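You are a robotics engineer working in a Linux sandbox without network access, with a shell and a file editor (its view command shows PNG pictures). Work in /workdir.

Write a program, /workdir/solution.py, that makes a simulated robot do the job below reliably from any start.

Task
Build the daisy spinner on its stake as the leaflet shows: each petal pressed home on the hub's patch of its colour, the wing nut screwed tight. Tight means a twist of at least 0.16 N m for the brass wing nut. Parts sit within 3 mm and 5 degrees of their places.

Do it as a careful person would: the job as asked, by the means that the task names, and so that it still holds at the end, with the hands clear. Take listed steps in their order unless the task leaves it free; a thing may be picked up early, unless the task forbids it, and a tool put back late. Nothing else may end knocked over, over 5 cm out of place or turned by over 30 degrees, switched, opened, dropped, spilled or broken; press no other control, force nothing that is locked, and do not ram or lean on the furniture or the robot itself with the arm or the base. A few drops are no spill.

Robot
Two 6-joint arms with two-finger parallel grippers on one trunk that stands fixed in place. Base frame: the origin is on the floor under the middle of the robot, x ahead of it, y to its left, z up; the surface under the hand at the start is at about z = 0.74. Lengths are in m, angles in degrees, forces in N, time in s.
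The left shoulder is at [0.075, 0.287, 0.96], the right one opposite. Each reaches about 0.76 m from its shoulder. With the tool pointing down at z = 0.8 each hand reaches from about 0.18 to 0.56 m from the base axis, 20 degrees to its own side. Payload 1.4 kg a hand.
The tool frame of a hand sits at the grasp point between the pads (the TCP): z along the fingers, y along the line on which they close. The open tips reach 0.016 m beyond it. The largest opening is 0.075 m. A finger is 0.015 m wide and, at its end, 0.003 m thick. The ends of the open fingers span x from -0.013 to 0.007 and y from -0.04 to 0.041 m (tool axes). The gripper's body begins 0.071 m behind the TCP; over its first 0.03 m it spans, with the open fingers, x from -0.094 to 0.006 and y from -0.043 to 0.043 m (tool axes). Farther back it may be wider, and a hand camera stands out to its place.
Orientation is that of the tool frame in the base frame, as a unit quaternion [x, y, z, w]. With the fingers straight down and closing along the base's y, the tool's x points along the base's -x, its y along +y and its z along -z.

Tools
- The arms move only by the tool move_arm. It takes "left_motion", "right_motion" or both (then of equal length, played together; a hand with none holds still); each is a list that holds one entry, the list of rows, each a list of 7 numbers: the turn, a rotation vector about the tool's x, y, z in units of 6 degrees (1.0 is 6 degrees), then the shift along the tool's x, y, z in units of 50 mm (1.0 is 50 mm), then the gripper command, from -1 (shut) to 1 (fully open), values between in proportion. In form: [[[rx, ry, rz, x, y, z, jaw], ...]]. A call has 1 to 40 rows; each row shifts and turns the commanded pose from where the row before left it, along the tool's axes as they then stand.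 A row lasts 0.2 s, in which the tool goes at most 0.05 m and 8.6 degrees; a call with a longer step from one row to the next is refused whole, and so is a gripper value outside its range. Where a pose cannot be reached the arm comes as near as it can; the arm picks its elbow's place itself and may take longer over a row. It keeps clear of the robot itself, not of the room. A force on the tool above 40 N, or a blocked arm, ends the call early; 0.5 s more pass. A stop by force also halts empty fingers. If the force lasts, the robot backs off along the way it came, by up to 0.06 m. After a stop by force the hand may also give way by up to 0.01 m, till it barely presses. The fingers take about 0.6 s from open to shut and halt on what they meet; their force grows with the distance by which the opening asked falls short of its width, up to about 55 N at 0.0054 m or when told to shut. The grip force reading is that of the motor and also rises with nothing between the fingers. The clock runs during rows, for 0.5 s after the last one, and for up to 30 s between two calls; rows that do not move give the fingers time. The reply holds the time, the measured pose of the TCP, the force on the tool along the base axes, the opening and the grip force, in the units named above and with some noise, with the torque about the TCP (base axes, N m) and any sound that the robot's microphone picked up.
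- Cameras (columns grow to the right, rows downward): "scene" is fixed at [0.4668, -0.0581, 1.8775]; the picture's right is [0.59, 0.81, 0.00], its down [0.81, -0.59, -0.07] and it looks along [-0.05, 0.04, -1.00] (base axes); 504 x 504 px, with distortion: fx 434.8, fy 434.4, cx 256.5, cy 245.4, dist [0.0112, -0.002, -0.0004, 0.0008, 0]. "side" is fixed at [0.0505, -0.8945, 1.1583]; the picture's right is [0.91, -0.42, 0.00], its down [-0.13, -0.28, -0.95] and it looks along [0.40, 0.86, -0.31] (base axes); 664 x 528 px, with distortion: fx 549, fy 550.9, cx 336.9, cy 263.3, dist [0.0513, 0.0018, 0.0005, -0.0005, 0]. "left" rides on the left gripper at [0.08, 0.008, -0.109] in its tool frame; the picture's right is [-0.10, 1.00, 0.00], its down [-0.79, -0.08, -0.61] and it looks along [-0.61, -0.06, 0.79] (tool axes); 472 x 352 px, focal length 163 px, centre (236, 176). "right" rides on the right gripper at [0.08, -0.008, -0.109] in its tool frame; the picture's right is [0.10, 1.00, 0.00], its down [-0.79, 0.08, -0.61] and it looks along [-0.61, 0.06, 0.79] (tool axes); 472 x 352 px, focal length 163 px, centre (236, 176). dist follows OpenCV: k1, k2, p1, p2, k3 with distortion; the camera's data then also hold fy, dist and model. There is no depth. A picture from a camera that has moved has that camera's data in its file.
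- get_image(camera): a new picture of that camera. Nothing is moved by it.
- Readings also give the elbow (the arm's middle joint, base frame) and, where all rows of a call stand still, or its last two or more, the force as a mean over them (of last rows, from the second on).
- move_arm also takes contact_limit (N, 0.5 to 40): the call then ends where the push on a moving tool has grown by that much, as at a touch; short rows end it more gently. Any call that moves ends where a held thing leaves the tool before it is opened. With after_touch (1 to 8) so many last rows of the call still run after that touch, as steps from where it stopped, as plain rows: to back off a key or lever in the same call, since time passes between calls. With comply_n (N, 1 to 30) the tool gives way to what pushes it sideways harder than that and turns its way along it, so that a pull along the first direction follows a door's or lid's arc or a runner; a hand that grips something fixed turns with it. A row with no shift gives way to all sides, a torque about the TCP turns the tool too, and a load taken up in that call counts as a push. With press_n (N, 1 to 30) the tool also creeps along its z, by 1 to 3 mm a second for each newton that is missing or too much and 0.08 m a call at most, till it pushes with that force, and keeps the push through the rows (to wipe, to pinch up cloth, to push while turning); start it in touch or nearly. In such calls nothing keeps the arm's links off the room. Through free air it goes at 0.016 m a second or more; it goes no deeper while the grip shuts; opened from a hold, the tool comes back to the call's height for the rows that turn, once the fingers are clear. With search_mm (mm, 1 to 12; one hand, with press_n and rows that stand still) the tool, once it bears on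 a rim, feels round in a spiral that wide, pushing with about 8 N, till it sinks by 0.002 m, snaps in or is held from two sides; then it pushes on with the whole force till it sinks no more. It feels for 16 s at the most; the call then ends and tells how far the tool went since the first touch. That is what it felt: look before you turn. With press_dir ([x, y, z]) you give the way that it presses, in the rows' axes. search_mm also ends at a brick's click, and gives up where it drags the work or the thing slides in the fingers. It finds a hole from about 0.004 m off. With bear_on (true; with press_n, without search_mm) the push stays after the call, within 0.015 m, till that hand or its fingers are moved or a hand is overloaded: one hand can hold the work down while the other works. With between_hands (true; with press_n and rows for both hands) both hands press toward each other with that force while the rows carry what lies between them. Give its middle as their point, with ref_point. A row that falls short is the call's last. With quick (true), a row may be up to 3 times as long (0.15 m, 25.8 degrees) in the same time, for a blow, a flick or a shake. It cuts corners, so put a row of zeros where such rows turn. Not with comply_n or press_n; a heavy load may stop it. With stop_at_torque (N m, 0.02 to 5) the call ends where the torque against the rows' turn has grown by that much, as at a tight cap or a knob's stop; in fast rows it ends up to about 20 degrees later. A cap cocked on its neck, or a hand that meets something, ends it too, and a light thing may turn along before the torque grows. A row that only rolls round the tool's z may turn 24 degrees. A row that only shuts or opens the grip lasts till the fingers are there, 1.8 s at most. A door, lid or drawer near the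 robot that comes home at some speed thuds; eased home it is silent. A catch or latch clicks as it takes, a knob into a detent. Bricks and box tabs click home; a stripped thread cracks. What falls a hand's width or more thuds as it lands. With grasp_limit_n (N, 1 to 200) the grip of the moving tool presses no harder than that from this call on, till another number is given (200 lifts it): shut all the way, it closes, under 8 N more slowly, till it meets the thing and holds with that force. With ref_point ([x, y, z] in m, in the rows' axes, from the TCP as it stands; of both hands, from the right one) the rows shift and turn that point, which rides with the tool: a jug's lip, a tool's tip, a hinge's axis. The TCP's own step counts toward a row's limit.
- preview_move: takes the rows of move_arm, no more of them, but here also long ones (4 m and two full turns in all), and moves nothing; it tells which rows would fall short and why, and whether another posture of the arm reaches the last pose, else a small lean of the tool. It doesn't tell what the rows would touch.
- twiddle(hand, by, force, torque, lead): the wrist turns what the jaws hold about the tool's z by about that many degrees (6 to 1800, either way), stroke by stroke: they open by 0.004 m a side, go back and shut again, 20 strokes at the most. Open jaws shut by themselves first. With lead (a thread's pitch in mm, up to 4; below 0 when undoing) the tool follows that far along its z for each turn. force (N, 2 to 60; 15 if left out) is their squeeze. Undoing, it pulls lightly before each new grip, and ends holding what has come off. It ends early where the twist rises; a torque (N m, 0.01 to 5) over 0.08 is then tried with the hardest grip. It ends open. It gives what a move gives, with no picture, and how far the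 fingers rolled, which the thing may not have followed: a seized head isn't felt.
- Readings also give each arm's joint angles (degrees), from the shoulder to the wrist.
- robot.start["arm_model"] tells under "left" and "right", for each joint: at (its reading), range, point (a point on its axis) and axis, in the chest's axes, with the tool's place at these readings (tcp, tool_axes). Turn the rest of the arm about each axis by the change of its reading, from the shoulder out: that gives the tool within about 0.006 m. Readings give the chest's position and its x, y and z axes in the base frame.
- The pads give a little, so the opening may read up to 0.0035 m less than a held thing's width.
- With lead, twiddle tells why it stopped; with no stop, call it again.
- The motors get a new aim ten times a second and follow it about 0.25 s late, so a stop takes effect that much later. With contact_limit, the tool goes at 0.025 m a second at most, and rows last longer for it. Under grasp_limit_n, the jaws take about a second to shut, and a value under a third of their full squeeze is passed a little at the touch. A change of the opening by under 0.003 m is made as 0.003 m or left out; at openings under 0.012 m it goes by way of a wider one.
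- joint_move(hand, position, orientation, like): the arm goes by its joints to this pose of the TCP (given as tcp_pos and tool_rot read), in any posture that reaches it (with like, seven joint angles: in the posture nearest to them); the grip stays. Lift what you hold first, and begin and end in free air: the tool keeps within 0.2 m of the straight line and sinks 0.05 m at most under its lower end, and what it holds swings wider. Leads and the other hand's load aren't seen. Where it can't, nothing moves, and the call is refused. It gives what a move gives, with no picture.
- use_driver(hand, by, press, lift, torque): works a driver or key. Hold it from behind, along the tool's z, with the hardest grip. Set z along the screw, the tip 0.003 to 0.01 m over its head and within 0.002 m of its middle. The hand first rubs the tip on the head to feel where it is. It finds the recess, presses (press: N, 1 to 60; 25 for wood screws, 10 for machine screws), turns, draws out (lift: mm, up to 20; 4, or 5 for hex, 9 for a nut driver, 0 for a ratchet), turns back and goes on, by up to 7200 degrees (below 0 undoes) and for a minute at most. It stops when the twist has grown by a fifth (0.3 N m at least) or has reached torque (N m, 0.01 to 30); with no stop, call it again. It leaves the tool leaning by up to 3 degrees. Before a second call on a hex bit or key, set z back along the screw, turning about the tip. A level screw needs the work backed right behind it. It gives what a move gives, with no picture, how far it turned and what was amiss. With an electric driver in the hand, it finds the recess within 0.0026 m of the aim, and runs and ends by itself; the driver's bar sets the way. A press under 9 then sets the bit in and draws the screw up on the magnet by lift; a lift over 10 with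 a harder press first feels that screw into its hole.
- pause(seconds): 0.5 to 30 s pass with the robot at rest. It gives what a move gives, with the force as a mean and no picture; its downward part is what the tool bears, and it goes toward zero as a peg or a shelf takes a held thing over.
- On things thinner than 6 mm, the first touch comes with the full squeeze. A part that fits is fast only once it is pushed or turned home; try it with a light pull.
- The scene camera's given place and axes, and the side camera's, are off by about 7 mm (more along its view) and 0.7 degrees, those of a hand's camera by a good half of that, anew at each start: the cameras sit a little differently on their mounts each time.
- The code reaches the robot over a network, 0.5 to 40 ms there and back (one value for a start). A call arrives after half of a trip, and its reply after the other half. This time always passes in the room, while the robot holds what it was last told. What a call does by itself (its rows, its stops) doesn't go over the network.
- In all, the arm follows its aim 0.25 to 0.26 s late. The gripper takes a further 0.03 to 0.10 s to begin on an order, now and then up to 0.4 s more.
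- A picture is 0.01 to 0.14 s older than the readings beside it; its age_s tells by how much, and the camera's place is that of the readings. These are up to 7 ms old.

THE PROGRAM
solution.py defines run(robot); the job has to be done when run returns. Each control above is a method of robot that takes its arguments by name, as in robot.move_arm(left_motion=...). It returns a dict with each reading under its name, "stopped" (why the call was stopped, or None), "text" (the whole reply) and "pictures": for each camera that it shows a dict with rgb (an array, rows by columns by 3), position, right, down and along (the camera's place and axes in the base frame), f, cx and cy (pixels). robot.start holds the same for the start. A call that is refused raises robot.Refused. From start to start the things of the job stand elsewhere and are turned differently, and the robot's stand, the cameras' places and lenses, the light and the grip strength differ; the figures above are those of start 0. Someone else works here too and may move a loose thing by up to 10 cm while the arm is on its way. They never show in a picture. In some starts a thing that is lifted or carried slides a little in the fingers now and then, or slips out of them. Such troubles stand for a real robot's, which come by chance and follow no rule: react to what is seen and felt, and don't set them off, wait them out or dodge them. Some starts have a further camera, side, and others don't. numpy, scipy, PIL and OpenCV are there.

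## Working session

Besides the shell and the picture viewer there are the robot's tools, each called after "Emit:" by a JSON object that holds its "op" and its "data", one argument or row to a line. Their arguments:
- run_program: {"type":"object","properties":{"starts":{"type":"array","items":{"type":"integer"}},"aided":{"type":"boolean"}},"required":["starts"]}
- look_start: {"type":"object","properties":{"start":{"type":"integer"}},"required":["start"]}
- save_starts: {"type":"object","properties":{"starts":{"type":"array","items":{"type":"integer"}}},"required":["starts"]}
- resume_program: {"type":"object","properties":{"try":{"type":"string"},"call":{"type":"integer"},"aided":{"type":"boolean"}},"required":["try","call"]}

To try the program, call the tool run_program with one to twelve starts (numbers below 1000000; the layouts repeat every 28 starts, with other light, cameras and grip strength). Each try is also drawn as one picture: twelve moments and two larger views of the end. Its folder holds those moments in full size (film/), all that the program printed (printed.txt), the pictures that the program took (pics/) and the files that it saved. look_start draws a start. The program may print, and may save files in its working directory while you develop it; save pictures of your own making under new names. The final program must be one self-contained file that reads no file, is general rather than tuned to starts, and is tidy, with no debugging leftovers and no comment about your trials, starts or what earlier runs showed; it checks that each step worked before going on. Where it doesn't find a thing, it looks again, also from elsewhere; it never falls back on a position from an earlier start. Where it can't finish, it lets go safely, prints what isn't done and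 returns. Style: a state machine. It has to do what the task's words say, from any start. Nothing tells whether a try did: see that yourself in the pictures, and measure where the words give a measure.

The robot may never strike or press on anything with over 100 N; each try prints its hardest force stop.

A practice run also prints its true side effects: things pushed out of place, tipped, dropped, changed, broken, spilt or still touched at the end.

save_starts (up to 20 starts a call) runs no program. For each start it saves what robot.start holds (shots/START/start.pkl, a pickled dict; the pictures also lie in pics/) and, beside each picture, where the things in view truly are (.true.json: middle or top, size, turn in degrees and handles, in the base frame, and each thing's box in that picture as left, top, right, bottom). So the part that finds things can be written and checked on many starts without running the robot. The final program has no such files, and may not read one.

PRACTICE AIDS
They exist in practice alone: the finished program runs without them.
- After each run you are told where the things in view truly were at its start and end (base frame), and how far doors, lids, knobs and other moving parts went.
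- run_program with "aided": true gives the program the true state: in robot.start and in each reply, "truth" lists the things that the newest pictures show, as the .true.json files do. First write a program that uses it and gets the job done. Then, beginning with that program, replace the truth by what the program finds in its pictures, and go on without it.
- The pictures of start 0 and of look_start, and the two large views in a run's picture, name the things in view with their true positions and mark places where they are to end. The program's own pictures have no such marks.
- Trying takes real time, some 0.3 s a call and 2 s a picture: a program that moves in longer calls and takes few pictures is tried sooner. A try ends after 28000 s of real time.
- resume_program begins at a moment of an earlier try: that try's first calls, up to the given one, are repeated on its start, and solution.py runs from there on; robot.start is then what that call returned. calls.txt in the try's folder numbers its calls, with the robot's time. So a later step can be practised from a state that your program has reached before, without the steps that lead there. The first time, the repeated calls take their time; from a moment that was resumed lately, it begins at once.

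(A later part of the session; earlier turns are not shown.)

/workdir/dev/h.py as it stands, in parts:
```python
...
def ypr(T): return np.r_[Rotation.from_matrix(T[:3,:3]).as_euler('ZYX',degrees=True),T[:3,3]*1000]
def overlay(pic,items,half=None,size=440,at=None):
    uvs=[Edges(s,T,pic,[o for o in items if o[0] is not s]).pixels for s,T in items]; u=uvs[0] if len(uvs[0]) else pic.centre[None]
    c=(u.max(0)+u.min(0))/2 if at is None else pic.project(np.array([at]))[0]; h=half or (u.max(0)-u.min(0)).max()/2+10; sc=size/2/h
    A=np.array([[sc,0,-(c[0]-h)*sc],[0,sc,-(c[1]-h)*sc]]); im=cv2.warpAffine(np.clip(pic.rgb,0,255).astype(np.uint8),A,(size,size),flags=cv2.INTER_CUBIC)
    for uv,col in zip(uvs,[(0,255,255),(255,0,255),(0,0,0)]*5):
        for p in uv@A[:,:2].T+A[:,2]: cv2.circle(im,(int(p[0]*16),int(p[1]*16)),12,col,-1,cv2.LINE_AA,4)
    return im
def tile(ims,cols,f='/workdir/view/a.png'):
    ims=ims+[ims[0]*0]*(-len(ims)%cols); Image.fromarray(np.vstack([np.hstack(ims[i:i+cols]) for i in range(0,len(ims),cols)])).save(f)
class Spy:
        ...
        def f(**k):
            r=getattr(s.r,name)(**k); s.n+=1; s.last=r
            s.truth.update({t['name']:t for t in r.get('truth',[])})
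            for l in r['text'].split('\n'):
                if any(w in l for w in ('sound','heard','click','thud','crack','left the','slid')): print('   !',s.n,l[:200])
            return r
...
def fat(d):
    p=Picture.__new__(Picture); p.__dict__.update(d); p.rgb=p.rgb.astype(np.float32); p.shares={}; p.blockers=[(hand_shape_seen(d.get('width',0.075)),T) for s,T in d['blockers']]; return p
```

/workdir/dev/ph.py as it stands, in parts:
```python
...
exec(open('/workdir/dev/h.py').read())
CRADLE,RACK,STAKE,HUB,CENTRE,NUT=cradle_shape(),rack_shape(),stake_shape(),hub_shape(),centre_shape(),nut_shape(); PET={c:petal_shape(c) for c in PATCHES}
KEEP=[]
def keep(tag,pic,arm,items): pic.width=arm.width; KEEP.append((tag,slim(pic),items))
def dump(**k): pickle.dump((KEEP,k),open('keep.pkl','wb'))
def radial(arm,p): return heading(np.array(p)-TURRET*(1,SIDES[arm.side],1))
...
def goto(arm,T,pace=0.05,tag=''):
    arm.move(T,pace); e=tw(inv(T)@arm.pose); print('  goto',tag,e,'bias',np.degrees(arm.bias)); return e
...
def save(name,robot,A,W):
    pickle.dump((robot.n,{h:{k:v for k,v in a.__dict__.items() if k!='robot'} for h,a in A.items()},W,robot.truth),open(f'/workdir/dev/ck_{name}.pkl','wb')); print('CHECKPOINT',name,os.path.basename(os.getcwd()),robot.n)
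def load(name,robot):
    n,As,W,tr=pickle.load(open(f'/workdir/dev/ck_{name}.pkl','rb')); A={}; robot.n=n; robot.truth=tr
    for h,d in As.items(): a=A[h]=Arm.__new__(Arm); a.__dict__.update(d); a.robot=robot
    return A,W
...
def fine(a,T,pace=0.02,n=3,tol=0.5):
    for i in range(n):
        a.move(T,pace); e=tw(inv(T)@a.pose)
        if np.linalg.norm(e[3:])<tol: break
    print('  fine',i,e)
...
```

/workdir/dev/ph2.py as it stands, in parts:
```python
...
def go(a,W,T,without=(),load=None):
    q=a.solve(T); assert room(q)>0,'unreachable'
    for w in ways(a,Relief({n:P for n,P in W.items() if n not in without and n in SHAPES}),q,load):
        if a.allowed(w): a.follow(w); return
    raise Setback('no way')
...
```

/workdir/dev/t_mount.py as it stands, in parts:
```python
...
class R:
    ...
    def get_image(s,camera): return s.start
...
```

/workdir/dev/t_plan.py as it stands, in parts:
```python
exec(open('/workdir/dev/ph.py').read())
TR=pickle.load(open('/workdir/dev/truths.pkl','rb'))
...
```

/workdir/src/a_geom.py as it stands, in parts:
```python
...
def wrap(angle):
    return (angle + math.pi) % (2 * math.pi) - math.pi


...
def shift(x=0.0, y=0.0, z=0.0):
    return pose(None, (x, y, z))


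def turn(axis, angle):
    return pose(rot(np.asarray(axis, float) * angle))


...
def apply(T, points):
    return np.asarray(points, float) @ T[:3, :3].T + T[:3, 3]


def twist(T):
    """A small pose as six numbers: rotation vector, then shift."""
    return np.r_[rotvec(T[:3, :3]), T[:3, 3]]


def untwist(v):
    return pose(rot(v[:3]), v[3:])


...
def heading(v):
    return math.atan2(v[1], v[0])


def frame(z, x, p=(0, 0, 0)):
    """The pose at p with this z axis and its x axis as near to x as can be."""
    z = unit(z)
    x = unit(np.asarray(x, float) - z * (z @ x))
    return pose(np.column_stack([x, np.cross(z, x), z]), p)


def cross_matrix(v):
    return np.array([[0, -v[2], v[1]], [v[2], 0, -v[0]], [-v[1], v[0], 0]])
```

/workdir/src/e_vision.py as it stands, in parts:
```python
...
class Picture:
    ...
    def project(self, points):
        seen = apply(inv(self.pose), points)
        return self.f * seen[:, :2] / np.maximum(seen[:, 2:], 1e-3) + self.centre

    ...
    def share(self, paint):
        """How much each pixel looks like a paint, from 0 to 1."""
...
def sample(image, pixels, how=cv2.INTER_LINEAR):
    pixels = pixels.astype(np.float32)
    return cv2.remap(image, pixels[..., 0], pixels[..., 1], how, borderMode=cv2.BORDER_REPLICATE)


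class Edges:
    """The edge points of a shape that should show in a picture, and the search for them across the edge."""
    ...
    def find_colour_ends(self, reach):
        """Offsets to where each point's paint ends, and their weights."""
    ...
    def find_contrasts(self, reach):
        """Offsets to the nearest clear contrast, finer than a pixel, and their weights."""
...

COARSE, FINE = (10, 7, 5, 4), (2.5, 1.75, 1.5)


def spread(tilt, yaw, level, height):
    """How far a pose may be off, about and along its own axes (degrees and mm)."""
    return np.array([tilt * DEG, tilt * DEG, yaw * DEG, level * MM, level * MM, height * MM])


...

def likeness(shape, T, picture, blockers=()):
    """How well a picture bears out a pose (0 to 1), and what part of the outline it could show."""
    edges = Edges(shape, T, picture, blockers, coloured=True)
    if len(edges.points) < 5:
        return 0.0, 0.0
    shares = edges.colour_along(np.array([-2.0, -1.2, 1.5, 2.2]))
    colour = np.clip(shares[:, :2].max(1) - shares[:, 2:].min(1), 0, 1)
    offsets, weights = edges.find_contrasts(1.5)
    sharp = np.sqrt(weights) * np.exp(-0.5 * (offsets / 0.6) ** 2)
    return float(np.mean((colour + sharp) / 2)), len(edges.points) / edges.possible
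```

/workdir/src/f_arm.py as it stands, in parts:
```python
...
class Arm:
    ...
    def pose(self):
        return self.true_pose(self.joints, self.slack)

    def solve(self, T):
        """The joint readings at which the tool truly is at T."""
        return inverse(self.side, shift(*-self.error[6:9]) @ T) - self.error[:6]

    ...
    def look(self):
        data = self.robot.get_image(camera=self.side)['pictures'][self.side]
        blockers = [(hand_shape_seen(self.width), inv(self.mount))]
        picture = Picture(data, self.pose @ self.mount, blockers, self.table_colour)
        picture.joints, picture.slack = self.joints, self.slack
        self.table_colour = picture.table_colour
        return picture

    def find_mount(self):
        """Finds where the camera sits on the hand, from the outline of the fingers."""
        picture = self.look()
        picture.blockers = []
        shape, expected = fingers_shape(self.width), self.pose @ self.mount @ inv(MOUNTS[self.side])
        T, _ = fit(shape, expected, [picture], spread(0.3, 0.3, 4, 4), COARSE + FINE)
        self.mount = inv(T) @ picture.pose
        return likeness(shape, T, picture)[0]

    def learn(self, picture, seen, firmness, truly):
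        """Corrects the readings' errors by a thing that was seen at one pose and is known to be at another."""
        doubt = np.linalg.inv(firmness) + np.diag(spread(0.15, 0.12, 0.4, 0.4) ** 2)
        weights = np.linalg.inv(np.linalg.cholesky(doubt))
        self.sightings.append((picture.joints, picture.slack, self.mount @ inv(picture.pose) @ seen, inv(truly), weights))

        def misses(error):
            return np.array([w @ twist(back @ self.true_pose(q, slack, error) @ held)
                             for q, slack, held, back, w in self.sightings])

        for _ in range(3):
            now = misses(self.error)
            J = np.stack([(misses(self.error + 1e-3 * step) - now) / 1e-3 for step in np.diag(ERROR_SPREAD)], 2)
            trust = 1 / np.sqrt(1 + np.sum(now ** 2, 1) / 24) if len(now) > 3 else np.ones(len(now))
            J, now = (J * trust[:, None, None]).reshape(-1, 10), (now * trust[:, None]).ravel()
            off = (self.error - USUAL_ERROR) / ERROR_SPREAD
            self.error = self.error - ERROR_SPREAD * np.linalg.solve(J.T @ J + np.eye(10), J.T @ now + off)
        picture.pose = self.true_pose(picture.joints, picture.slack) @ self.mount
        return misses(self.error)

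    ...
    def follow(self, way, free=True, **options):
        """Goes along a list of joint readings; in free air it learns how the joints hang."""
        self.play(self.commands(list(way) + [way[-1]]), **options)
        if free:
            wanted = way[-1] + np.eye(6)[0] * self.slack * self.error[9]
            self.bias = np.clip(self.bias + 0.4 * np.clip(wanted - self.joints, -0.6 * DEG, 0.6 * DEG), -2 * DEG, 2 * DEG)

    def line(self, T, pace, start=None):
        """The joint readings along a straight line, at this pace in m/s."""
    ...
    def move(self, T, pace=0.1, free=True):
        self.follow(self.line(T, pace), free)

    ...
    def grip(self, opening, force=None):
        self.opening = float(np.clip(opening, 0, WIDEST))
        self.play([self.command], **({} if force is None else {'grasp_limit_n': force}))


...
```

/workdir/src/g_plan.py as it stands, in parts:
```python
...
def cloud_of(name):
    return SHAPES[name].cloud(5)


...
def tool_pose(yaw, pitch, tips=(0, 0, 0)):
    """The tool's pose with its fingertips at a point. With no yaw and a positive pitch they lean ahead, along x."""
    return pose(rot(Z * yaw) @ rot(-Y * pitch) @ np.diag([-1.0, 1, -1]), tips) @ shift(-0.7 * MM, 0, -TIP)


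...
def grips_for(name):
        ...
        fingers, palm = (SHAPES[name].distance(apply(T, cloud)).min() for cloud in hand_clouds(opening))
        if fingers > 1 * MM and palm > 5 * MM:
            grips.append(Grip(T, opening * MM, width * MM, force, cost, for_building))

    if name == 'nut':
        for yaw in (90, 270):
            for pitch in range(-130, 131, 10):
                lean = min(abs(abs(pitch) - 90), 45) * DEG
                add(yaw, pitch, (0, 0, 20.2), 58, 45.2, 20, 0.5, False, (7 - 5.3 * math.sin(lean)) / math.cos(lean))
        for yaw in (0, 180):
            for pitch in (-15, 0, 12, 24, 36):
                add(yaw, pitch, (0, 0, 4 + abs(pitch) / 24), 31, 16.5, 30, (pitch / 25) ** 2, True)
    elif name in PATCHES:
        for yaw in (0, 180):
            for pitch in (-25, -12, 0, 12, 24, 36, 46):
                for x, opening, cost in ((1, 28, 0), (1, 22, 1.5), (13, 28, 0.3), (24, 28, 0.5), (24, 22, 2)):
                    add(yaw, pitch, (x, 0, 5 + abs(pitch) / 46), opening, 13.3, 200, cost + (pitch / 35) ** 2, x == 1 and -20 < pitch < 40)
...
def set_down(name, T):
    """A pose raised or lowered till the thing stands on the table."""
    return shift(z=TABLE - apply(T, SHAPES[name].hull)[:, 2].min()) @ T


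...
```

View /workdir/view/a.png

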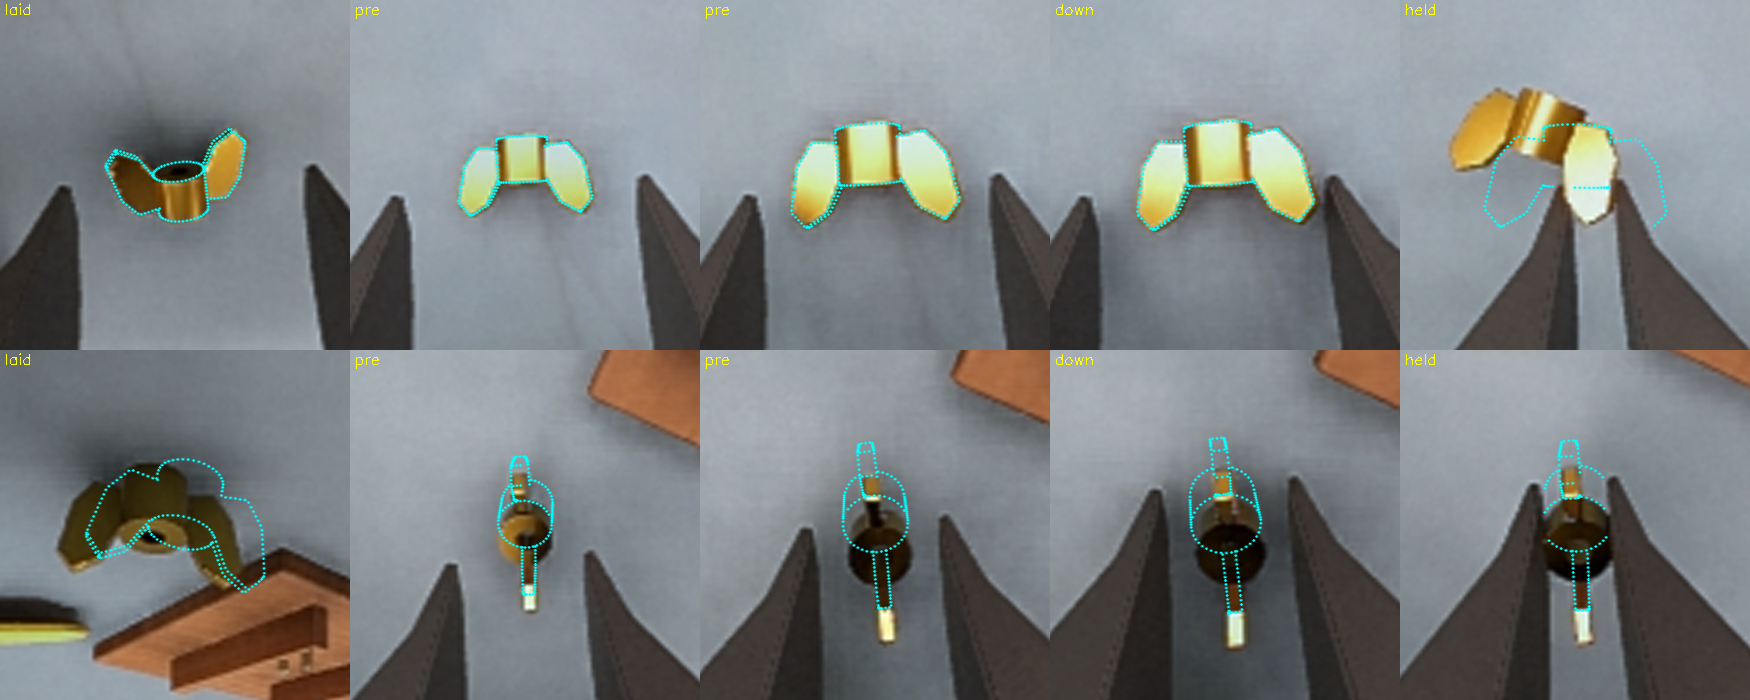

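```bash
cd /workdir
python3 - <<'E'
s=open('/workdir/src/e_vision.py').read()
a=s.index('def spread'); b=s.index('def likeness')
s=s[:a]+'''def leeway(tilt, yaw, level, height, about=np.eye(4)):
    """How firmly a pose is known beforehand, if it may be off by so many degrees and mm in a frame fixed to the thing."""
    return firmness_in(about, np.r_[np.radians([tilt, tilt, yaw]), level * MM, level * MM, height * MM])


def firmness_in(about, spread):
    R = about[:3, :3].T
    A = np.block([[R, np.zeros((3, 3))], [-R @ cross_matrix(about[:3, 3]), R]]) / np.asarray(spread)[:, None]
    return A.T @ A


def fit(shape, T, pictures, known, reaches=FINE, blockers=(), prior=None):
    """Moves a shape till its edges lie on those in the pictures. Returns its pose and how firmly that is known."""
    prior = T if prior is None else prior
    for reach in reaches:
        found = []
        for picture in pictures:
            edges = Edges(shape, T, picture, blockers, coloured=reach >= 3)
            if len(edges.points):
                offsets, weights = edges.find_colour_ends(reach) if reach >= 3 else edges.find_contrasts(reach)
                found.append((edges, edges.pixels + offsets[:, None] * edges.across, weights))
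        for _ in range(3):
            firmness = known.copy()
            pull = firmness @ twist(inv(prior) @ T)
            for edges, targets, weights in found:
                picture = edges.picture
                local = inv(picture.pose) @ T
                seen = apply(local, edges.points)
                flat = seen[:, :2] / seen[:, 2:]
                miss = np.sum((picture.f * flat + picture.centre - targets) * edges.across, 1)
                push = np.column_stack([edges.across, -np.sum(edges.across * flat, 1)]) * picture.f / seen[:, 2:]
                push = push @ local[:3, :3]
                J = np.hstack([np.cross(edges.points, push), push])
                w = weights / (1 + (miss / (0.3 * reach)) ** 2) / max(1.1, 0.5 * reach) ** 2
                w /= 1 + w.sum() / TRUSTED_POINTS
                firmness += J.T @ (J * w[:, None])
                pull += J.T @ (w * miss)
            T = T @ untwist(-np.linalg.solve(firmness, pull))
    return T, firmness


def silhouette(picture, outlines, corner, size):
    """A mask of convex bodies, each given by its corners, in a window of a picture."""
    mask = np.zeros(size[::-1], np.uint8)
    back = inv(picture.pose)
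    for corners in outlines:
        corners = corners[apply(back, corners)[:, 2] > 0.01]
        if len(corners) > 2:
            cv2.fillConvexPoly(mask, cv2.convexHull(((picture.project(corners) - corner) * 8).astype(np.int32)), 1, shift=3)
    return mask


def search(shape, poses, picture, radius, blockers=()):
    """Slides each pose level by up to a radius to where the colours match best. Returns scores and poses, best first."""
    middles = np.array([apply(T, shape.middle) for T in poses])
    pixels = picture.project(np.vstack([apply(T, shape.hull) for T in poses]))
    reach = math.ceil(min(90, radius * picture.f / max(0.05, apply(inv(picture.pose), middles[0])[2])))
    corner = np.floor(np.maximum(pixels.min(0) - 4, -reach)).astype(int)
    size = np.ceil(np.minimum(pixels.max(0) + 4, picture.size + reach)).astype(int) - corner
    if size.min() < 4:
        return []
    window = np.moveaxis(np.mgrid[:size[1] + 2 * reach, :size[0] + 2 * reach][::-1], 0, 2) + corner - reach
    fronts = [(s, picture.pose @ T) for s, T in picture.blockers] + list(blockers)
    shown = 1 - silhouette(picture, [apply(T, c) for s, T in fronts for c in s.corners], corner - reach, size + 2 * reach)
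    shown = (shown * ((window >= 0) & (window < picture.size)).all(2)).astype(np.float32)
    paints = {paint for _, paint in shape.patches if paint}
    shares = {paint: shown * sample(picture.share(paint), window) for paint in paints}
    offsets = np.hypot(*np.mgrid[-reach:reach + 1, -reach:reach + 1]) / reach
    found = []
    for T, middle in zip(poses, middles):
        scores, area = 0, 1
        for paint in paints:
            mask = silhouette(picture, [apply(T, c) for c, own in shape.patches if own == paint], corner, size)
            rim = cv2.dilate(mask, np.ones((7, 7), np.uint8)) - cv2.dilate(mask, np.ones((3, 3), np.uint8))
            scores = scores + cv2.matchTemplate(shares[paint], 2 * mask.astype(np.float32) - rim, cv2.TM_CCORR)
            scores = scores - 0.6 * cv2.matchTemplate(shown, mask.astype(np.float32), cv2.TM_CCORR)
            area += 1.4 * int(mask.sum())
        scores = scores / area - 0.03 * offsets - (offsets > 1)
        row, column = np.unravel_index(scores.argmax(), scores.shape)
        ray = picture.ray(picture.project(middle[None])[0] + (column - reach, row - reach))
        eye = picture.pose[:3, 3]
        found.append((float(scores.max()), shift(*(eye + ray * (middle[2] - eye[2]) / min(ray[2], -0.05) - middle)) @ T))
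    return sorted(found, key=lambda option: -option[0])


'''+s[b:]
s=s.replace("COARSE, FINE = (10, 7, 5, 4), (2.5, 1.75, 1.5)\n","COARSE, FINE = (10, 7, 5, 4), (2.5, 1.75, 1.5)\nTRUSTED_POINTS = 300\n")
open('/workdir/src/e_vision.py','w').write(s)
s=open('/workdir/src/f_arm.py').read()
s=s.replace("spread(0.3, 0.3, 4, 4)","leeway(0.3, 0.3, 4, 4)").replace("np.diag(spread(0.15, 0.12, 0.4, 0.4) ** 2)","np.linalg.inv(leeway(0.15, 0.12, 0.4, 0.4))")
open('/workdir/src/f_arm.py','w').write(s)
s=open('/workdir/dev/ph.py').read()
s=s.replace("CRADLE,RACK,STAKE","spread=leeway\nCRADLE,RACK,STAKE",1)
open('/workdir/dev/ph.py','w').write(s)
s=open('/workdir/src/g_plan.py').read()
s=s.replace("(0, 0, 20.2), 58","(0, 0, 17), 58")
open('/workdir/src/g_plan.py','w').write(s)
E
cat > dev/t2.py <<'E'
exec(open('/workdir/dev/ph.py').read())
K,_=pickle.load(open('/workdir/runs/021_start1/keep.pkl','rb')); ims=[]
for i in (6,7,9,10,11,12,13):
    tag,d,items=K[i]; pic=fat(d); T=items[0][1]; t0=time.time()
    if tag!='held': T=set_down('nut',frame(Z,T[:3,0],T[:3,3]) if T[2,2]>0.5 else T)
    else: T=frame(Z,T[:3,0],T[:3,3])
    c=apply(T,NUT.middle); f=search(NUT,[shift(*c)@turn(Z,a*DEG)@shift(*-c)@T for a in range(-30,31,10)],pic,0.02); t1=time.time()
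    T=f[0][1]; T,F=fit(NUT,T,[pic],leeway(2 if T[2,2]>0.5 else 8,8,4,1,pose(T[:3,:3].T,NUT.middle)),(4,)+FINE); print(tag,np.round([x[0] for x in f],2),ypr(T),likeness(NUT,T,pic),t1-t0,time.time()-t1); ims.append(overlay(pic,[(NUT,T)],45,250))
tile(ims,7)
E
python3 dev/t2.py
```

```text
pre [0.52 0.47 0.43 0.39 0.35 0.32 0.3 ] [-179.9   -15.46   86.55  526.54  292.16  747.99] (0.812474233323387, 1.0) 0.025559186935424805 0.013581275939941406
down [0.62 0.56 0.53 0.48 0.43 0.42 0.37] [180.   -15.45  86.88 526.84 292.3  747.86] (0.8322260431279831, 1.0) 0.018392086029052734 0.010294437408447266
laid [0.81 0.8  0.76 0.73 0.73 0.69 0.66] [  20.38   -0.07   -0.06  302.62 -152.89  741.5 ] (0.8588588247433431, 1.0) 0.016180992126464844 0.010379552841186523
pre [0.49 0.4  0.38 0.3  0.25 0.23 0.16] [  19.46   -0.54   -0.3   300.68 -147.41  739.93] (0.7919717666135395, 1.0) 0.01715683937072754 0.012077569961547852
pre [ 0.2   0.07  0.03  0.   -0.05 -0.08 -0.11] [  19.4     0.36    0.24  300.67 -148.47  740.2 ] (0.7187493851245408, 1.0) 0.016344308853149414 0.011347770690917969
down [ 0.04 -0.04 -0.05 -0.06 -0.09 -0.1  -0.11] [  19.38    0.09   -0.66  300.38 -148.42  740.2 ] (0.6433013391468575, 1.0) 0.01892232894897461 0.010057449340820312
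held [0.27 0.23 0.23 0.2  0.2  0.18 0.16] [  19.89    0.13   -0.66  299.36 -147.07  784.31] (0.6598467156470837, 0.7535211267605634) 0.016020774841308594 0.010581016540527344
```

View /workdir/view/a.png

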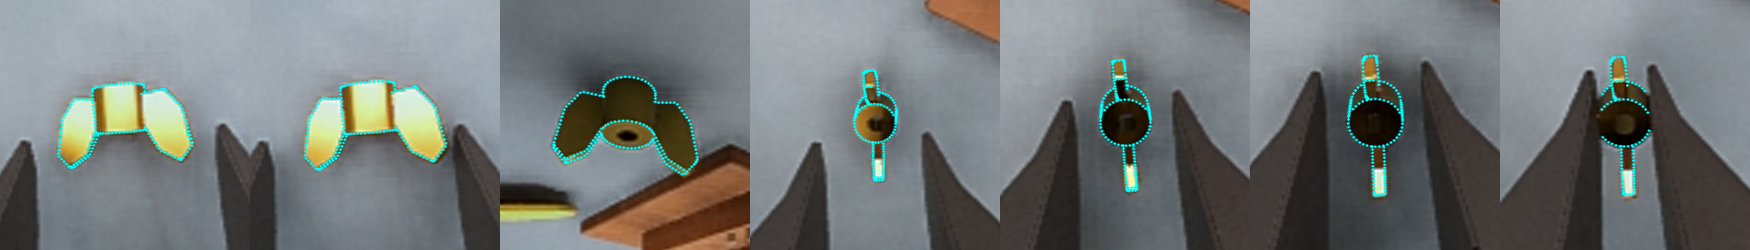

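```bash
cd /workdir && cat > solution.py <<'E'
exec(open('/workdir/dev/ph2.py').read())
def run(robot):
    robot=Spy(robot); A,W=load('nutheld',robot); a=A[W['side']]
    def T_(tag=''):
        robot.get_image(camera=a.side); t=robot.truth; print('TRUTH',tag,[(t[n]['centre'],t[n]['yaw'],t[n]['tilt']) for n in ('brass wing nut','spinner stake','daisy centre')],'F',a.force,'M',a.moment)
    try:
        held=inv(a.pose)@pose(rot(Z*19.9*DEG),(0.29936,-0.14707,0.7843)); print(tw(held))
        go(a,W,shift(z=0.04)@W['goal']@inv(held),['nut'],apply(held,cloud_of('nut')))
        W['nut']=a.pose@held; see(a,W,['centre','stake','nut'],spread(1,2,2,1),'over'); h=heading(W['goal'][:3,0])
        c=W['centre'][:3,3].copy(); print(c,W['stake'][:3,3]); c[2]=TABLE
        def at(z,turned=0): return pose(rot(Z*(h-turned*DEG)),c+z*Z)@inv(held)
        goto(a,at(0.1)); W['nut']=a.pose@held; see(a,W,['centre','nut'],spread(1,1,2,1),'over',FINE); held=inv(a.pose)@W['nut']; c[:2]=W['centre'][:2,3]; fine(a,at(0.095)); T_()
        save('nutover',robot,A,dict(W,held=held,c=c,h=h))
        for z in (0.090,0.085,0.080,0.074):
            a.move(at(z),0.01,free=False); print(z,tw(inv(at(0))@a.pose)); T_(); keep('z',a.look(),a,[('nut',a.pose@held)])
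        for k in (20,40,60):
            a.move(at(0.076,k),0.05,free=False); print(k,tw(inv(at(0,k))@a.pose)); T_(); keep('t',a.look(),a,[('nut',a.pose@held)])
        a.grip(0.031); T_('open'); goto(a,shift(z=0.04)@a.pose); T_('up'); keep('up',a.look(),a,[('centre',W['centre'])]); save('nuton',robot,A,dict(W,c=c,h=h-60*DEG))
    except Exception:
        import traceback; traceback.print_exc()
    dump()
E
```

```text
(no output)
```

Emit:
{"op": "resume_program", "data": {
  "try": "021_start1",
  "call": 249,
  "aided": true
}}

```text
start 1: the program ran to its end; ended at 342 s after 28 calls; force stops 0; side effects: ds nut is still touched; picture: runs/022_start1/film.png
truly, at the start (base frame, m): spinner hub middle [0.305, 0.17, 0.752], turned -129.0 degrees; daisy centre middle [0.557, -0.079, 0.748], turned 40.0 degrees; red petal middle [0.498, -0.153, 0.749], turned -162.0 degrees; orange petal middle [0.428, 0.317, 0.771], turned 30.0 degrees; yellow petal middle [0.267, -0.277, 0.748], turned -82.0 degrees; green petal middle [0.224, 0.346, 0.748], turned 52.0 degrees; blue petal middle [0.381, -0.054, 0.748], turned 83.0 degrees; purple petal middle [0.427, 0.143, 0.748], turned -10.0 degrees; brass wing nut middle [0.28, -0.118, 0.748], turned -73.0 degrees; spinner stake middle [0.358, 0.05, 0.787], turned -90.0 degrees; right petal rack middle [0.427, -0.229, 0.754], turned -99.0 degrees; left petal rack middle [0.365, 0.309, 0.754], turned 90.0 degrees; daisy spinner leaflet middle [0.724, 0.12, 0.873], turned -93.0 degrees
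truly, at the end (base frame, m): spinner hub middle [0.477, 0.049, 0.789], turned 69.0 degrees; daisy centre middle [0.478, 0.05, 0.809], turned 55.0 degrees; red petal middle [0.498, -0.153, 0.749], turned -162.0 degrees; orange petal middle [0.427, 0.109, 0.795], turned 72.0 degrees; yellow petal middle [0.267, -0.277, 0.748], turned -82.0 degrees; green petal middle [0.224, 0.346, 0.748], turned 52.0 degrees; blue petal middle [0.381, -0.054, 0.748], turned 83.0 degrees; purple petal middle [0.427, 0.143, 0.748], turned -10.0 degrees; brass wing nut middle [0.479, 0.05, 0.836], turned -163.0 degrees; spinner stake middle [0.359, 0.05, 0.793], turned -90.0 degrees; daisy spinner leaflet middle [0.724, 0.12, 0.873], turned -93.0 degrees; right petal rack middle [0.427, -0.229, 0.754], turned -99.0 degrees; left petal rack middle [0.364, 0.309, 0.754], turned 89.0 degrees
oved [-0.36  0.68  1.12 -0.91  2.07  0.37] [0.92 0.59]
   see over nut [-120.14   -0.87   -0.82  472.93   53.06  867.35] moved [-0.26  0.17  0.51 -0.22  0.2   0.48] [0.69 0.75]
[0.47 0.05 0.8 ] [0.47 0.05 0.74]
  goto  [ 0.21 -0.    0.03 -1.04 -1.9   0.13] bias [-0.04 -0.15 -0.6   0.17  0.01 -0.03]
   see over centre [ 16.17  -0.69  -1.36 471.52  50.27 802.02] moved [ 0.1  -0.1  -0.02  0.15  0.26 -0.35] [0.89 0.7 ]
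   see over nut [-120.46    0.08    0.15  474.06   50.04  840.03] moved [-0.06  0.08  0.25 -0.38  0.24  0.31] [0.72 0.75]
  fine 2 [ 0.47 -0.11  0.18  0.29 -2.16 -1.37]
TRUTH  [([0.471, 0.048, 0.852], -121.0, 1), ([0.353, 0.05, 0.787], -90.0, 0), ([0.471, 0.05, 0.808], 55.0, 2)] F [-0.1  0.1  0.2] M [-0.01  0.02 -0.03]
CHECKPOINT nutover 022_start1 259
0.09 [  0.11   0.02   0.1   15.51  -1.29 -89.36]
TRUTH  [([0.47, 0.048, 0.846], -122.0, 1), ([0.353, 0.05, 0.787], -90.0, 0), ([0.471, 0.05, 0.808], 55.0, 2)] F [-0.5  0.3  0.2] M [ 0.01  0.   -0.01]
0.085 [ -0.14   0.03   0.06  14.72  -1.05 -84.86]
TRUTH  [([0.47, 0.048, 0.841], -122.0, 1), ([0.353, 0.05, 0.787], -90.0, 0), ([0.471, 0.05, 0.808], 55.0, 2)] F [ 0.3 -0.5 -0.3] M [-0.02 -0.01  0.  ]
0.08 [ -0.12  -0.02  -0.13  12.66  -0.84 -79.35]
TRUTH  [([0.47, 0.049, 0.836], -122.0, 0), ([0.353, 0.05, 0.787], -90.0, 0), ([0.47, 0.05, 0.808], 55.0, 2)] F [-0.5  0.5 -0.5] M [0.06 0.08 0.  ]
0.074 [  0.03   0.11  -0.24  12.93  -1.25 -78.77]
TRUTH  [([0.47, 0.049, 0.836], -122.0, 0), ([0.353, 0.05, 0.787], -90.0, 0), ([0.47, 0.05, 0.808], 55.0, 2)] F [-0.2  1.   3.9] M [ 0.09  0.   -0.02]
20 [  0.25   0.16  -0.54  12.5   -1.06 -79.47]
TRUTH  [([0.47, 0.05, 0.836], -141.0, 0), ([0.353, 0.05, 0.788], -90.0, 0), ([0.47, 0.05, 0.808], 55.0, 2)] F [-2.1  2.   1.7] M [0.06 0.11 0.05]
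40 [  1.78  -2.63   0.59   3.78  -6.55 -81.53]
TRUTH  [([0.479, 0.05, 0.836], -163.0, 2), ([0.359, 0.05, 0.793], -90.0, 2), ([0.478, 0.05, 0.809], 55.0, 2)] F [-6.1  4.3  4.4] M [ 0.12 -0.19  0.09]
Traceback (most recent call last):
  File "solution.py", line 17, in run
    a.move(at(0.076,k),0.05,free=False); print(k,tw(inv(at(0,k))@a.pose)); T_(); keep('t',a.look(),a,[('nut',a.pose@held)])
    ~~~~~~^^^^^^^^^^^^^^^^^^^^^^^^^^^^^
  File "/workdir/src/f_arm.py", line 158, in move
    self.follow(self.line(T, pace), free)
                ~~~~~~~~~^^^^^^^^^
  File "/workdir/src/f_arm.py", line 154, in line
    raise Setback(f'the {self.side} arm cannot reach along that line')
x.Setback: the left arm cannot reach along that line
```

```bash
cd /workdir && cat > solution.py <<'E'
exec(open('/workdir/dev/ph2.py').read())
def run(robot):
    robot=Spy(robot); A,W=load('nutover',robot); a=A[W['side']]; held=W['held']@shift(z=0.0035); c=W['c']
    def T_(tag=''):
        p=a.look(); t=robot.truth; print('TRUTH',tag,[(t[n]['centre'],t[n]['yaw'],t[n]['tilt']) for n in ('brass wing nut','spinner stake','daisy centre')],'F',a.force,'M',a.moment); return p
    try:
        rad=radial(a,c); h=rad+math.pi if abs(wrap(heading(-a.pose[:3,0])-W['h']))>2 else rad
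        def at(z,turned=0): return pose(rot(Z*(h-turned*DEG)),c+z*Z)@inv(held)
        goto(a,shift(z=0.02)@a.pose); go(a,W,at(0.115),['nut']); goto(a,at(0.1)); W['nut']=a.pose@held; see(a,W,['centre'],spread(1,1,2,1),'over',FINE); c[:2]=W['centre'][:2,3]; fine(a,at(0.095)); T_()
        for z in (0.086,0.078):
            a.move(at(z),0.01,free=False); print(z,(a.pose@held)[:3,3]*1000); keep('z',T_(),a,[('nut',a.pose@held)])
        a.grip(0.028); T_('open'); goto(a,shift(z=0.04)@a.pose); W['nut']=at(0.0837)@held; see(a,W,['centre','nut'],spread(2,8,2,2),'on'); T_('up'); save('nuton',robot,A,dict(W,c=c))
        lean=12*DEG
        def fork(yaw,z): return pose(rot(Z*rad)@rot(-Y*lean),c+z*Z)@tool_pose(yaw,0)@shift(0.003)
        for i in range(5):
            N=W['nut']; y0=(heading(N[:3,0])-rad); y0=y0-math.pi*math.ceil((y0-140*DEG)/math.pi); y0=min(y0,100*DEG); z=N[2,3]-TABLE-0.002+0.009; c[:2]=N[:2,3]
            go(a,W,fork(y0,z+0.035)); goto(a,fork(y0,z),0.04); n=int((y0+100*DEG)/(7*DEG))
            for part in np.array_split(np.linspace(y0,-100*DEG,n),3):
                a.follow([a.solve(fork(y,z)) for y in part],free=False); p=T_('yaw %.0f'%np.degrees(part[-1]+rad)); print('     ',tw(inv(fork(part[-1],z))@a.pose)); keep('s',p,a,[('centre',W['centre'])])
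            a.follow(a.line(fork(-88*DEG,z),0.05)+a.line(fork(-88*DEG,z+0.035),0.06,fork(-88*DEG,z))); pic=a.look()
            T=search(NUT,[N@turn(Z,k*DEG) for k in range(0,180,8)],pic,0.006)[0][1]; W['nut']=T; see(a,W,['centre','nut'],spread(2,8,2,2),'after'); T_('after')
    except Exception:
        import traceback; traceback.print_exc()
    dump()
E
```

```text
(no output)
```

Emit:
{"op": "resume_program", "data": {
  "try": "022_start1",
  "call": 259,
  "aided": true
}}

```text
start 1: the program ran to its end; ended at 332 s after 1 calls; force stops 0; side effects: ds nut is still touched; picture: runs/023_start1/film.png
truly, at the start (base frame, m): spinner hub middle [0.305, 0.17, 0.752], turned -129.0 degrees; daisy centre middle [0.557, -0.079, 0.748], turned 40.0 degrees; red petal middle [0.498, -0.153, 0.749], turned -162.0 degrees; orange petal middle [0.428, 0.317, 0.771], turned 30.0 degrees; yellow petal middle [0.267, -0.277, 0.748], turned -82.0 degrees; green petal middle [0.224, 0.346, 0.748], turned 52.0 degrees; blue petal middle [0.381, -0.054, 0.748], turned 83.0 degrees; purple petal middle [0.427, 0.143, 0.748], turned -10.0 degrees; brass wing nut middle [0.28, -0.118, 0.748], turned -73.0 degrees; spinner stake middle [0.358, 0.05, 0.787], turned -90.0 degrees; right petal rack middle [0.427, -0.229, 0.754], turned -99.0 degrees; left petal rack middle [0.365, 0.309, 0.754], turned 90.0 degrees; daisy spinner leaflet middle [0.724, 0.12, 0.873], turned -93.0 degrees
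truly, at the end (base frame, m): spinner hub middle [0.471, 0.05, 0.788], turned 70.0 degrees; daisy centre middle [0.471, 0.05, 0.808], turned 55.0 degrees; red petal middle [0.498, -0.153, 0.749], turned -162.0 degrees; orange petal middle [0.421, 0.109, 0.792], turned 72.0 degrees; yellow petal middle [0.267, -0.277, 0.748], turned -82.0 degrees; green petal middle [0.224, 0.346, 0.748], turned 52.0 degrees; blue petal middle [0.381, -0.054, 0.748], turned 83.0 degrees; purple petal middle [0.427, 0.143, 0.748], turned -10.0 degrees; brass wing nut middle [0.47, 0.048, 0.87], turned -122.0 degrees; spinner stake middle [0.353, 0.05, 0.787], turned -90.0 degrees; daisy spinner leaflet middle [0.724, 0.12, 0.873], turned -93.0 degrees; right petal rack middle [0.427, -0.229, 0.754], turned -99.0 degrees; left petal rack middle [0.364, 0.309, 0.754], turned 89.0 degrees
  goto  [-0.23  0.14 -0.02  0.47  1.81  1.12] bias [-0.    0.06 -0.86  0.42 -0.01 -0.02]
Traceback (most recent call last):
  File "solution.py", line 9, in run
    goto(a,shift(z=0.02)@a.pose); go(a,W,at(0.115),['nut']); goto(a,at(0.1)); W['nut']=a.pose@held; see(a,W,['centre'],spread(1,1,2,1),'over',FINE); c[:2]=W['centre'][:2,3]; fine(a,at(0.095)); T_()
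                                  ~~^^^^^^^^^^^^^^^^^^^^^^^
  File "<string>", line 4, in go
AssertionError: unreachable
```

```bash
cd /workdir && cut -c1-220 runs/023_start1/printed.txt
```

```text
  goto  [-0.23  0.14 -0.02  0.47  1.81  1.12] bias [-0.    0.06 -0.86  0.42 -0.01 -0.02]
Traceback (most recent call last):
  File "solution.py", line 9, in run
    goto(a,shift(z=0.02)@a.pose); go(a,W,at(0.115),['nut']); goto(a,at(0.1)); W['nut']=a.pose@held; see(a,W,['centre'],spread(1,1,2,1),'over',FINE); c[:2]=W['centre'][:2,3]; fine(a,at(0.095)); T_()
                                  ~~^^^^^^^^^^^^^^^^^^^^^^^
  File "<string>", line 4, in go
AssertionError: unreachable
```

```bash
cd /workdir && sed -i "s/^        rad=radial(a,c); h=rad.*/        rad=radial(a,c); h=W['h']/; s/goto(a,shift(z=0.02)@a.pose); go(a,W,at(0.115),\['nut'\]); goto(a,at(0.1)); //" solution.py
```

```text
(no output)
```

Emit:
{"op": "resume_program", "data": {
  "try": "022_start1",
  "call": 259,
  "aided": true
}}

```text
start 1: the program ran to its end; ended at 429 s after 79 calls; force stops 0; side effects: none; picture: runs/024_start1/film.png
truly, at the start (base frame, m): spinner hub middle [0.305, 0.17, 0.752], turned -129.0 degrees; daisy centre middle [0.557, -0.079, 0.748], turned 40.0 degrees; red petal middle [0.498, -0.153, 0.749], turned -162.0 degrees; orange petal middle [0.428, 0.317, 0.771], turned 30.0 degrees; yellow petal middle [0.267, -0.277, 0.748], turned -82.0 degrees; green petal middle [0.224, 0.346, 0.748], turned 52.0 degrees; blue petal middle [0.381, -0.054, 0.748], turned 83.0 degrees; purple petal middle [0.427, 0.143, 0.748], turned -10.0 degrees; brass wing nut middle [0.28, -0.118, 0.748], turned -73.0 degrees; spinner stake middle [0.358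, 0.05, 0.787], turned -90.0 degrees; right petal rack middle [0.427, -0.229, 0.754], turned -99.0 degrees; left petal rack middle [0.365, 0.309, 0.754], turned 90.0 degrees; daisy spinner leaflet middle [0.724, 0.12, 0.873], turned -93.0 degrees
truly, at the end (base frame, m): spinner hub middle [0.465, 0.05, 0.788], turned 69.0 degrees; daisy centre middle [0.465, 0.05, 0.808], turned 55.0 degrees; red petal middle [0.498, -0.153, 0.749], turned -162.0 degrees; orange petal middle [0.416, 0.109, 0.792], turned 71.0 degrees; yellow petal middle [0.267, -0.277, 0.748], turned -82.0 degrees; green petal middle [0.224, 0.346, 0.748], turned 52.0 degrees; blue petal middle [0.381, -0.054, 0.748], turned 83.0 degrees; purple petal middle [0.427, 0.143, 0.748], turned -10.0 degrees; brass wing nut middle [0.465, 0.05, 0.833], turned 90.0 degrees; spinner stake middle [0.348, 0.05, 0.787], turned -90.0 degrees; daisy spinner leaflet middle [0.724, 0.12, 0.873], turned -93.0 degrees; left petal rack middle [0.364, 0.309, 0.754], turned 89.0 degrees; right petal rack middle [0.427, -0.229, 0.754], turned -99.0 degrees
1.77] moved [-0.01 -0.23 -0.04 -0.54  0.22  0.04] [0.85 0.91]
   see after nut [-90.44   0.76   0.47 468.26  48.51 821.81] moved [ 0.34  0.69  0.2  -1.59  0.64 -0.78] [0.73 0.95]
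TRUTH after [([0.468, 0.05, 0.834], 90.0, 0), ([0.351, 0.05, 0.787], -90.0, 0), ([0.468, 0.05, 0.808], 55.0, 2)] F [-0.2 -0.4 -0.5] M [-0.04  0.    0.02]
  goto  [ 0.09 -0.05 -0.21 -0.55  0.25  0.24] bias [-0.15 -0.07 -0.32  0.19  0.16 -0.19]
TRUTH yaw 2 [([0.468, 0.049, 0.834], 46.0, 0), ([0.351, 0.05, 0.788], -90.0, 0), ([0.468, 0.049, 0.808], 55.0, 2)] F [-0.9  1.7  0.4] M [-0.03 -0.01  0.04]
      [-0.17 -0.27 -0.71 -2.73  1.24  0.27]
TRUTH yaw -65 [([0.467, 0.05, 0.834], -19.0, 0), ([0.35, 0.05, 0.787], -90.0, 0), ([0.467, 0.05, 0.808], 55.0, 2)] F [ 2.2 -0.8 -0.6] M [ 0.02 -0.01  0.04]
      [-0.66 -0.08 -0.58 -1.04  3.43 -0.34]
TRUTH yaw -131 [([0.467, 0.05, 0.834], -90.0, 0), ([0.35, 0.05, 0.788], -90.0, 0), ([0.467, 0.05, 0.808], 55.0, 2)] F [ 2.1 -0.7  1.7] M [-0.05  0.04  0.03]
      [-0.54  0.24 -0.51  0.11  2.3  -1.11]
   see after centre [ 16.59  -0.29  -2.31 467.52  48.55 801.64] moved [-0.16  0.14  0.96 -1.07 -0.17 -0.12] [0.88 0.88]
   see after nut [-90.65   1.06   0.33 467.19  47.83 820.81] moved [-0.14  0.3  -0.22 -2.15  0.91 -1.03] [0.75 0.94]
TRUTH after [([0.467, 0.05, 0.834], -90.0, 0), ([0.35, 0.05, 0.787], -90.0, 0), ([0.467, 0.05, 0.808], 55.0, 2)] F [-0.3  0.2 -0.6] M [ 0.01 -0.04 -0.01]
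  goto  [ 0.09 -0.05 -0.07 -0.25  0.13 -0.52] bias [-0.12 -0.16 -0.3   0.16  0.18 -0.01]
TRUTH yaw 2 [([0.467, 0.048, 0.834], -134.0, 1), ([0.349, 0.049, 0.788], -90.0, 1), ([0.467, 0.049, 0.809], 55.0, 2)] F [-0.4 -0.3  0.2] M [-0.01 -0.01  0.09]
      [-0.16 -0.5  -0.23 -2.92  1.26  0.29]
TRUTH yaw -65 [([0.465, 0.049, 0.833], 161.0, 0), ([0.348, 0.05, 0.788], -90.0, 0), ([0.465, 0.05, 0.808], 55.0, 2)] F [ 1.1 -0.4 -0.5] M [-0.02 -0.04  0.02]
      [-0.78 -0.05 -0.29 -0.46  2.82 -0.7 ]
TRUTH yaw -131 [([0.465, 0.05, 0.833], 90.0, 0), ([0.348, 0.05, 0.788], -90.0, 0), ([0.465, 0.05, 0.808], 55.0, 2)] F [ 1.4 -0.8  0.9] M [-0.03  0.02  0.02]
      [-0.17  0.11 -0.16 -0.04  1.46 -0.9 ]
   see after centre [ 15.2   -0.53  -2.32 465.11  49.11 801.46] moved [-0.03 -0.18 -1.4  -2.16  1.23 -0.12] [0.89 0.89]
   see after nut [-90.75   1.06   0.38 464.87  48.51 820.2 ] moved [ 0.05 -0.   -0.1  -2.09  1.26 -0.66] [0.73 0.95]
TRUTH after [([0.465, 0.05, 0.833], 90.0, 0), ([0.348, 0.05, 0.787], -90.0, 0), ([0.465, 0.05, 0.808], 55.0, 2)] F [ 0.7 -0.2 -0.1] M [ 0.   -0.01 -0.01]
```

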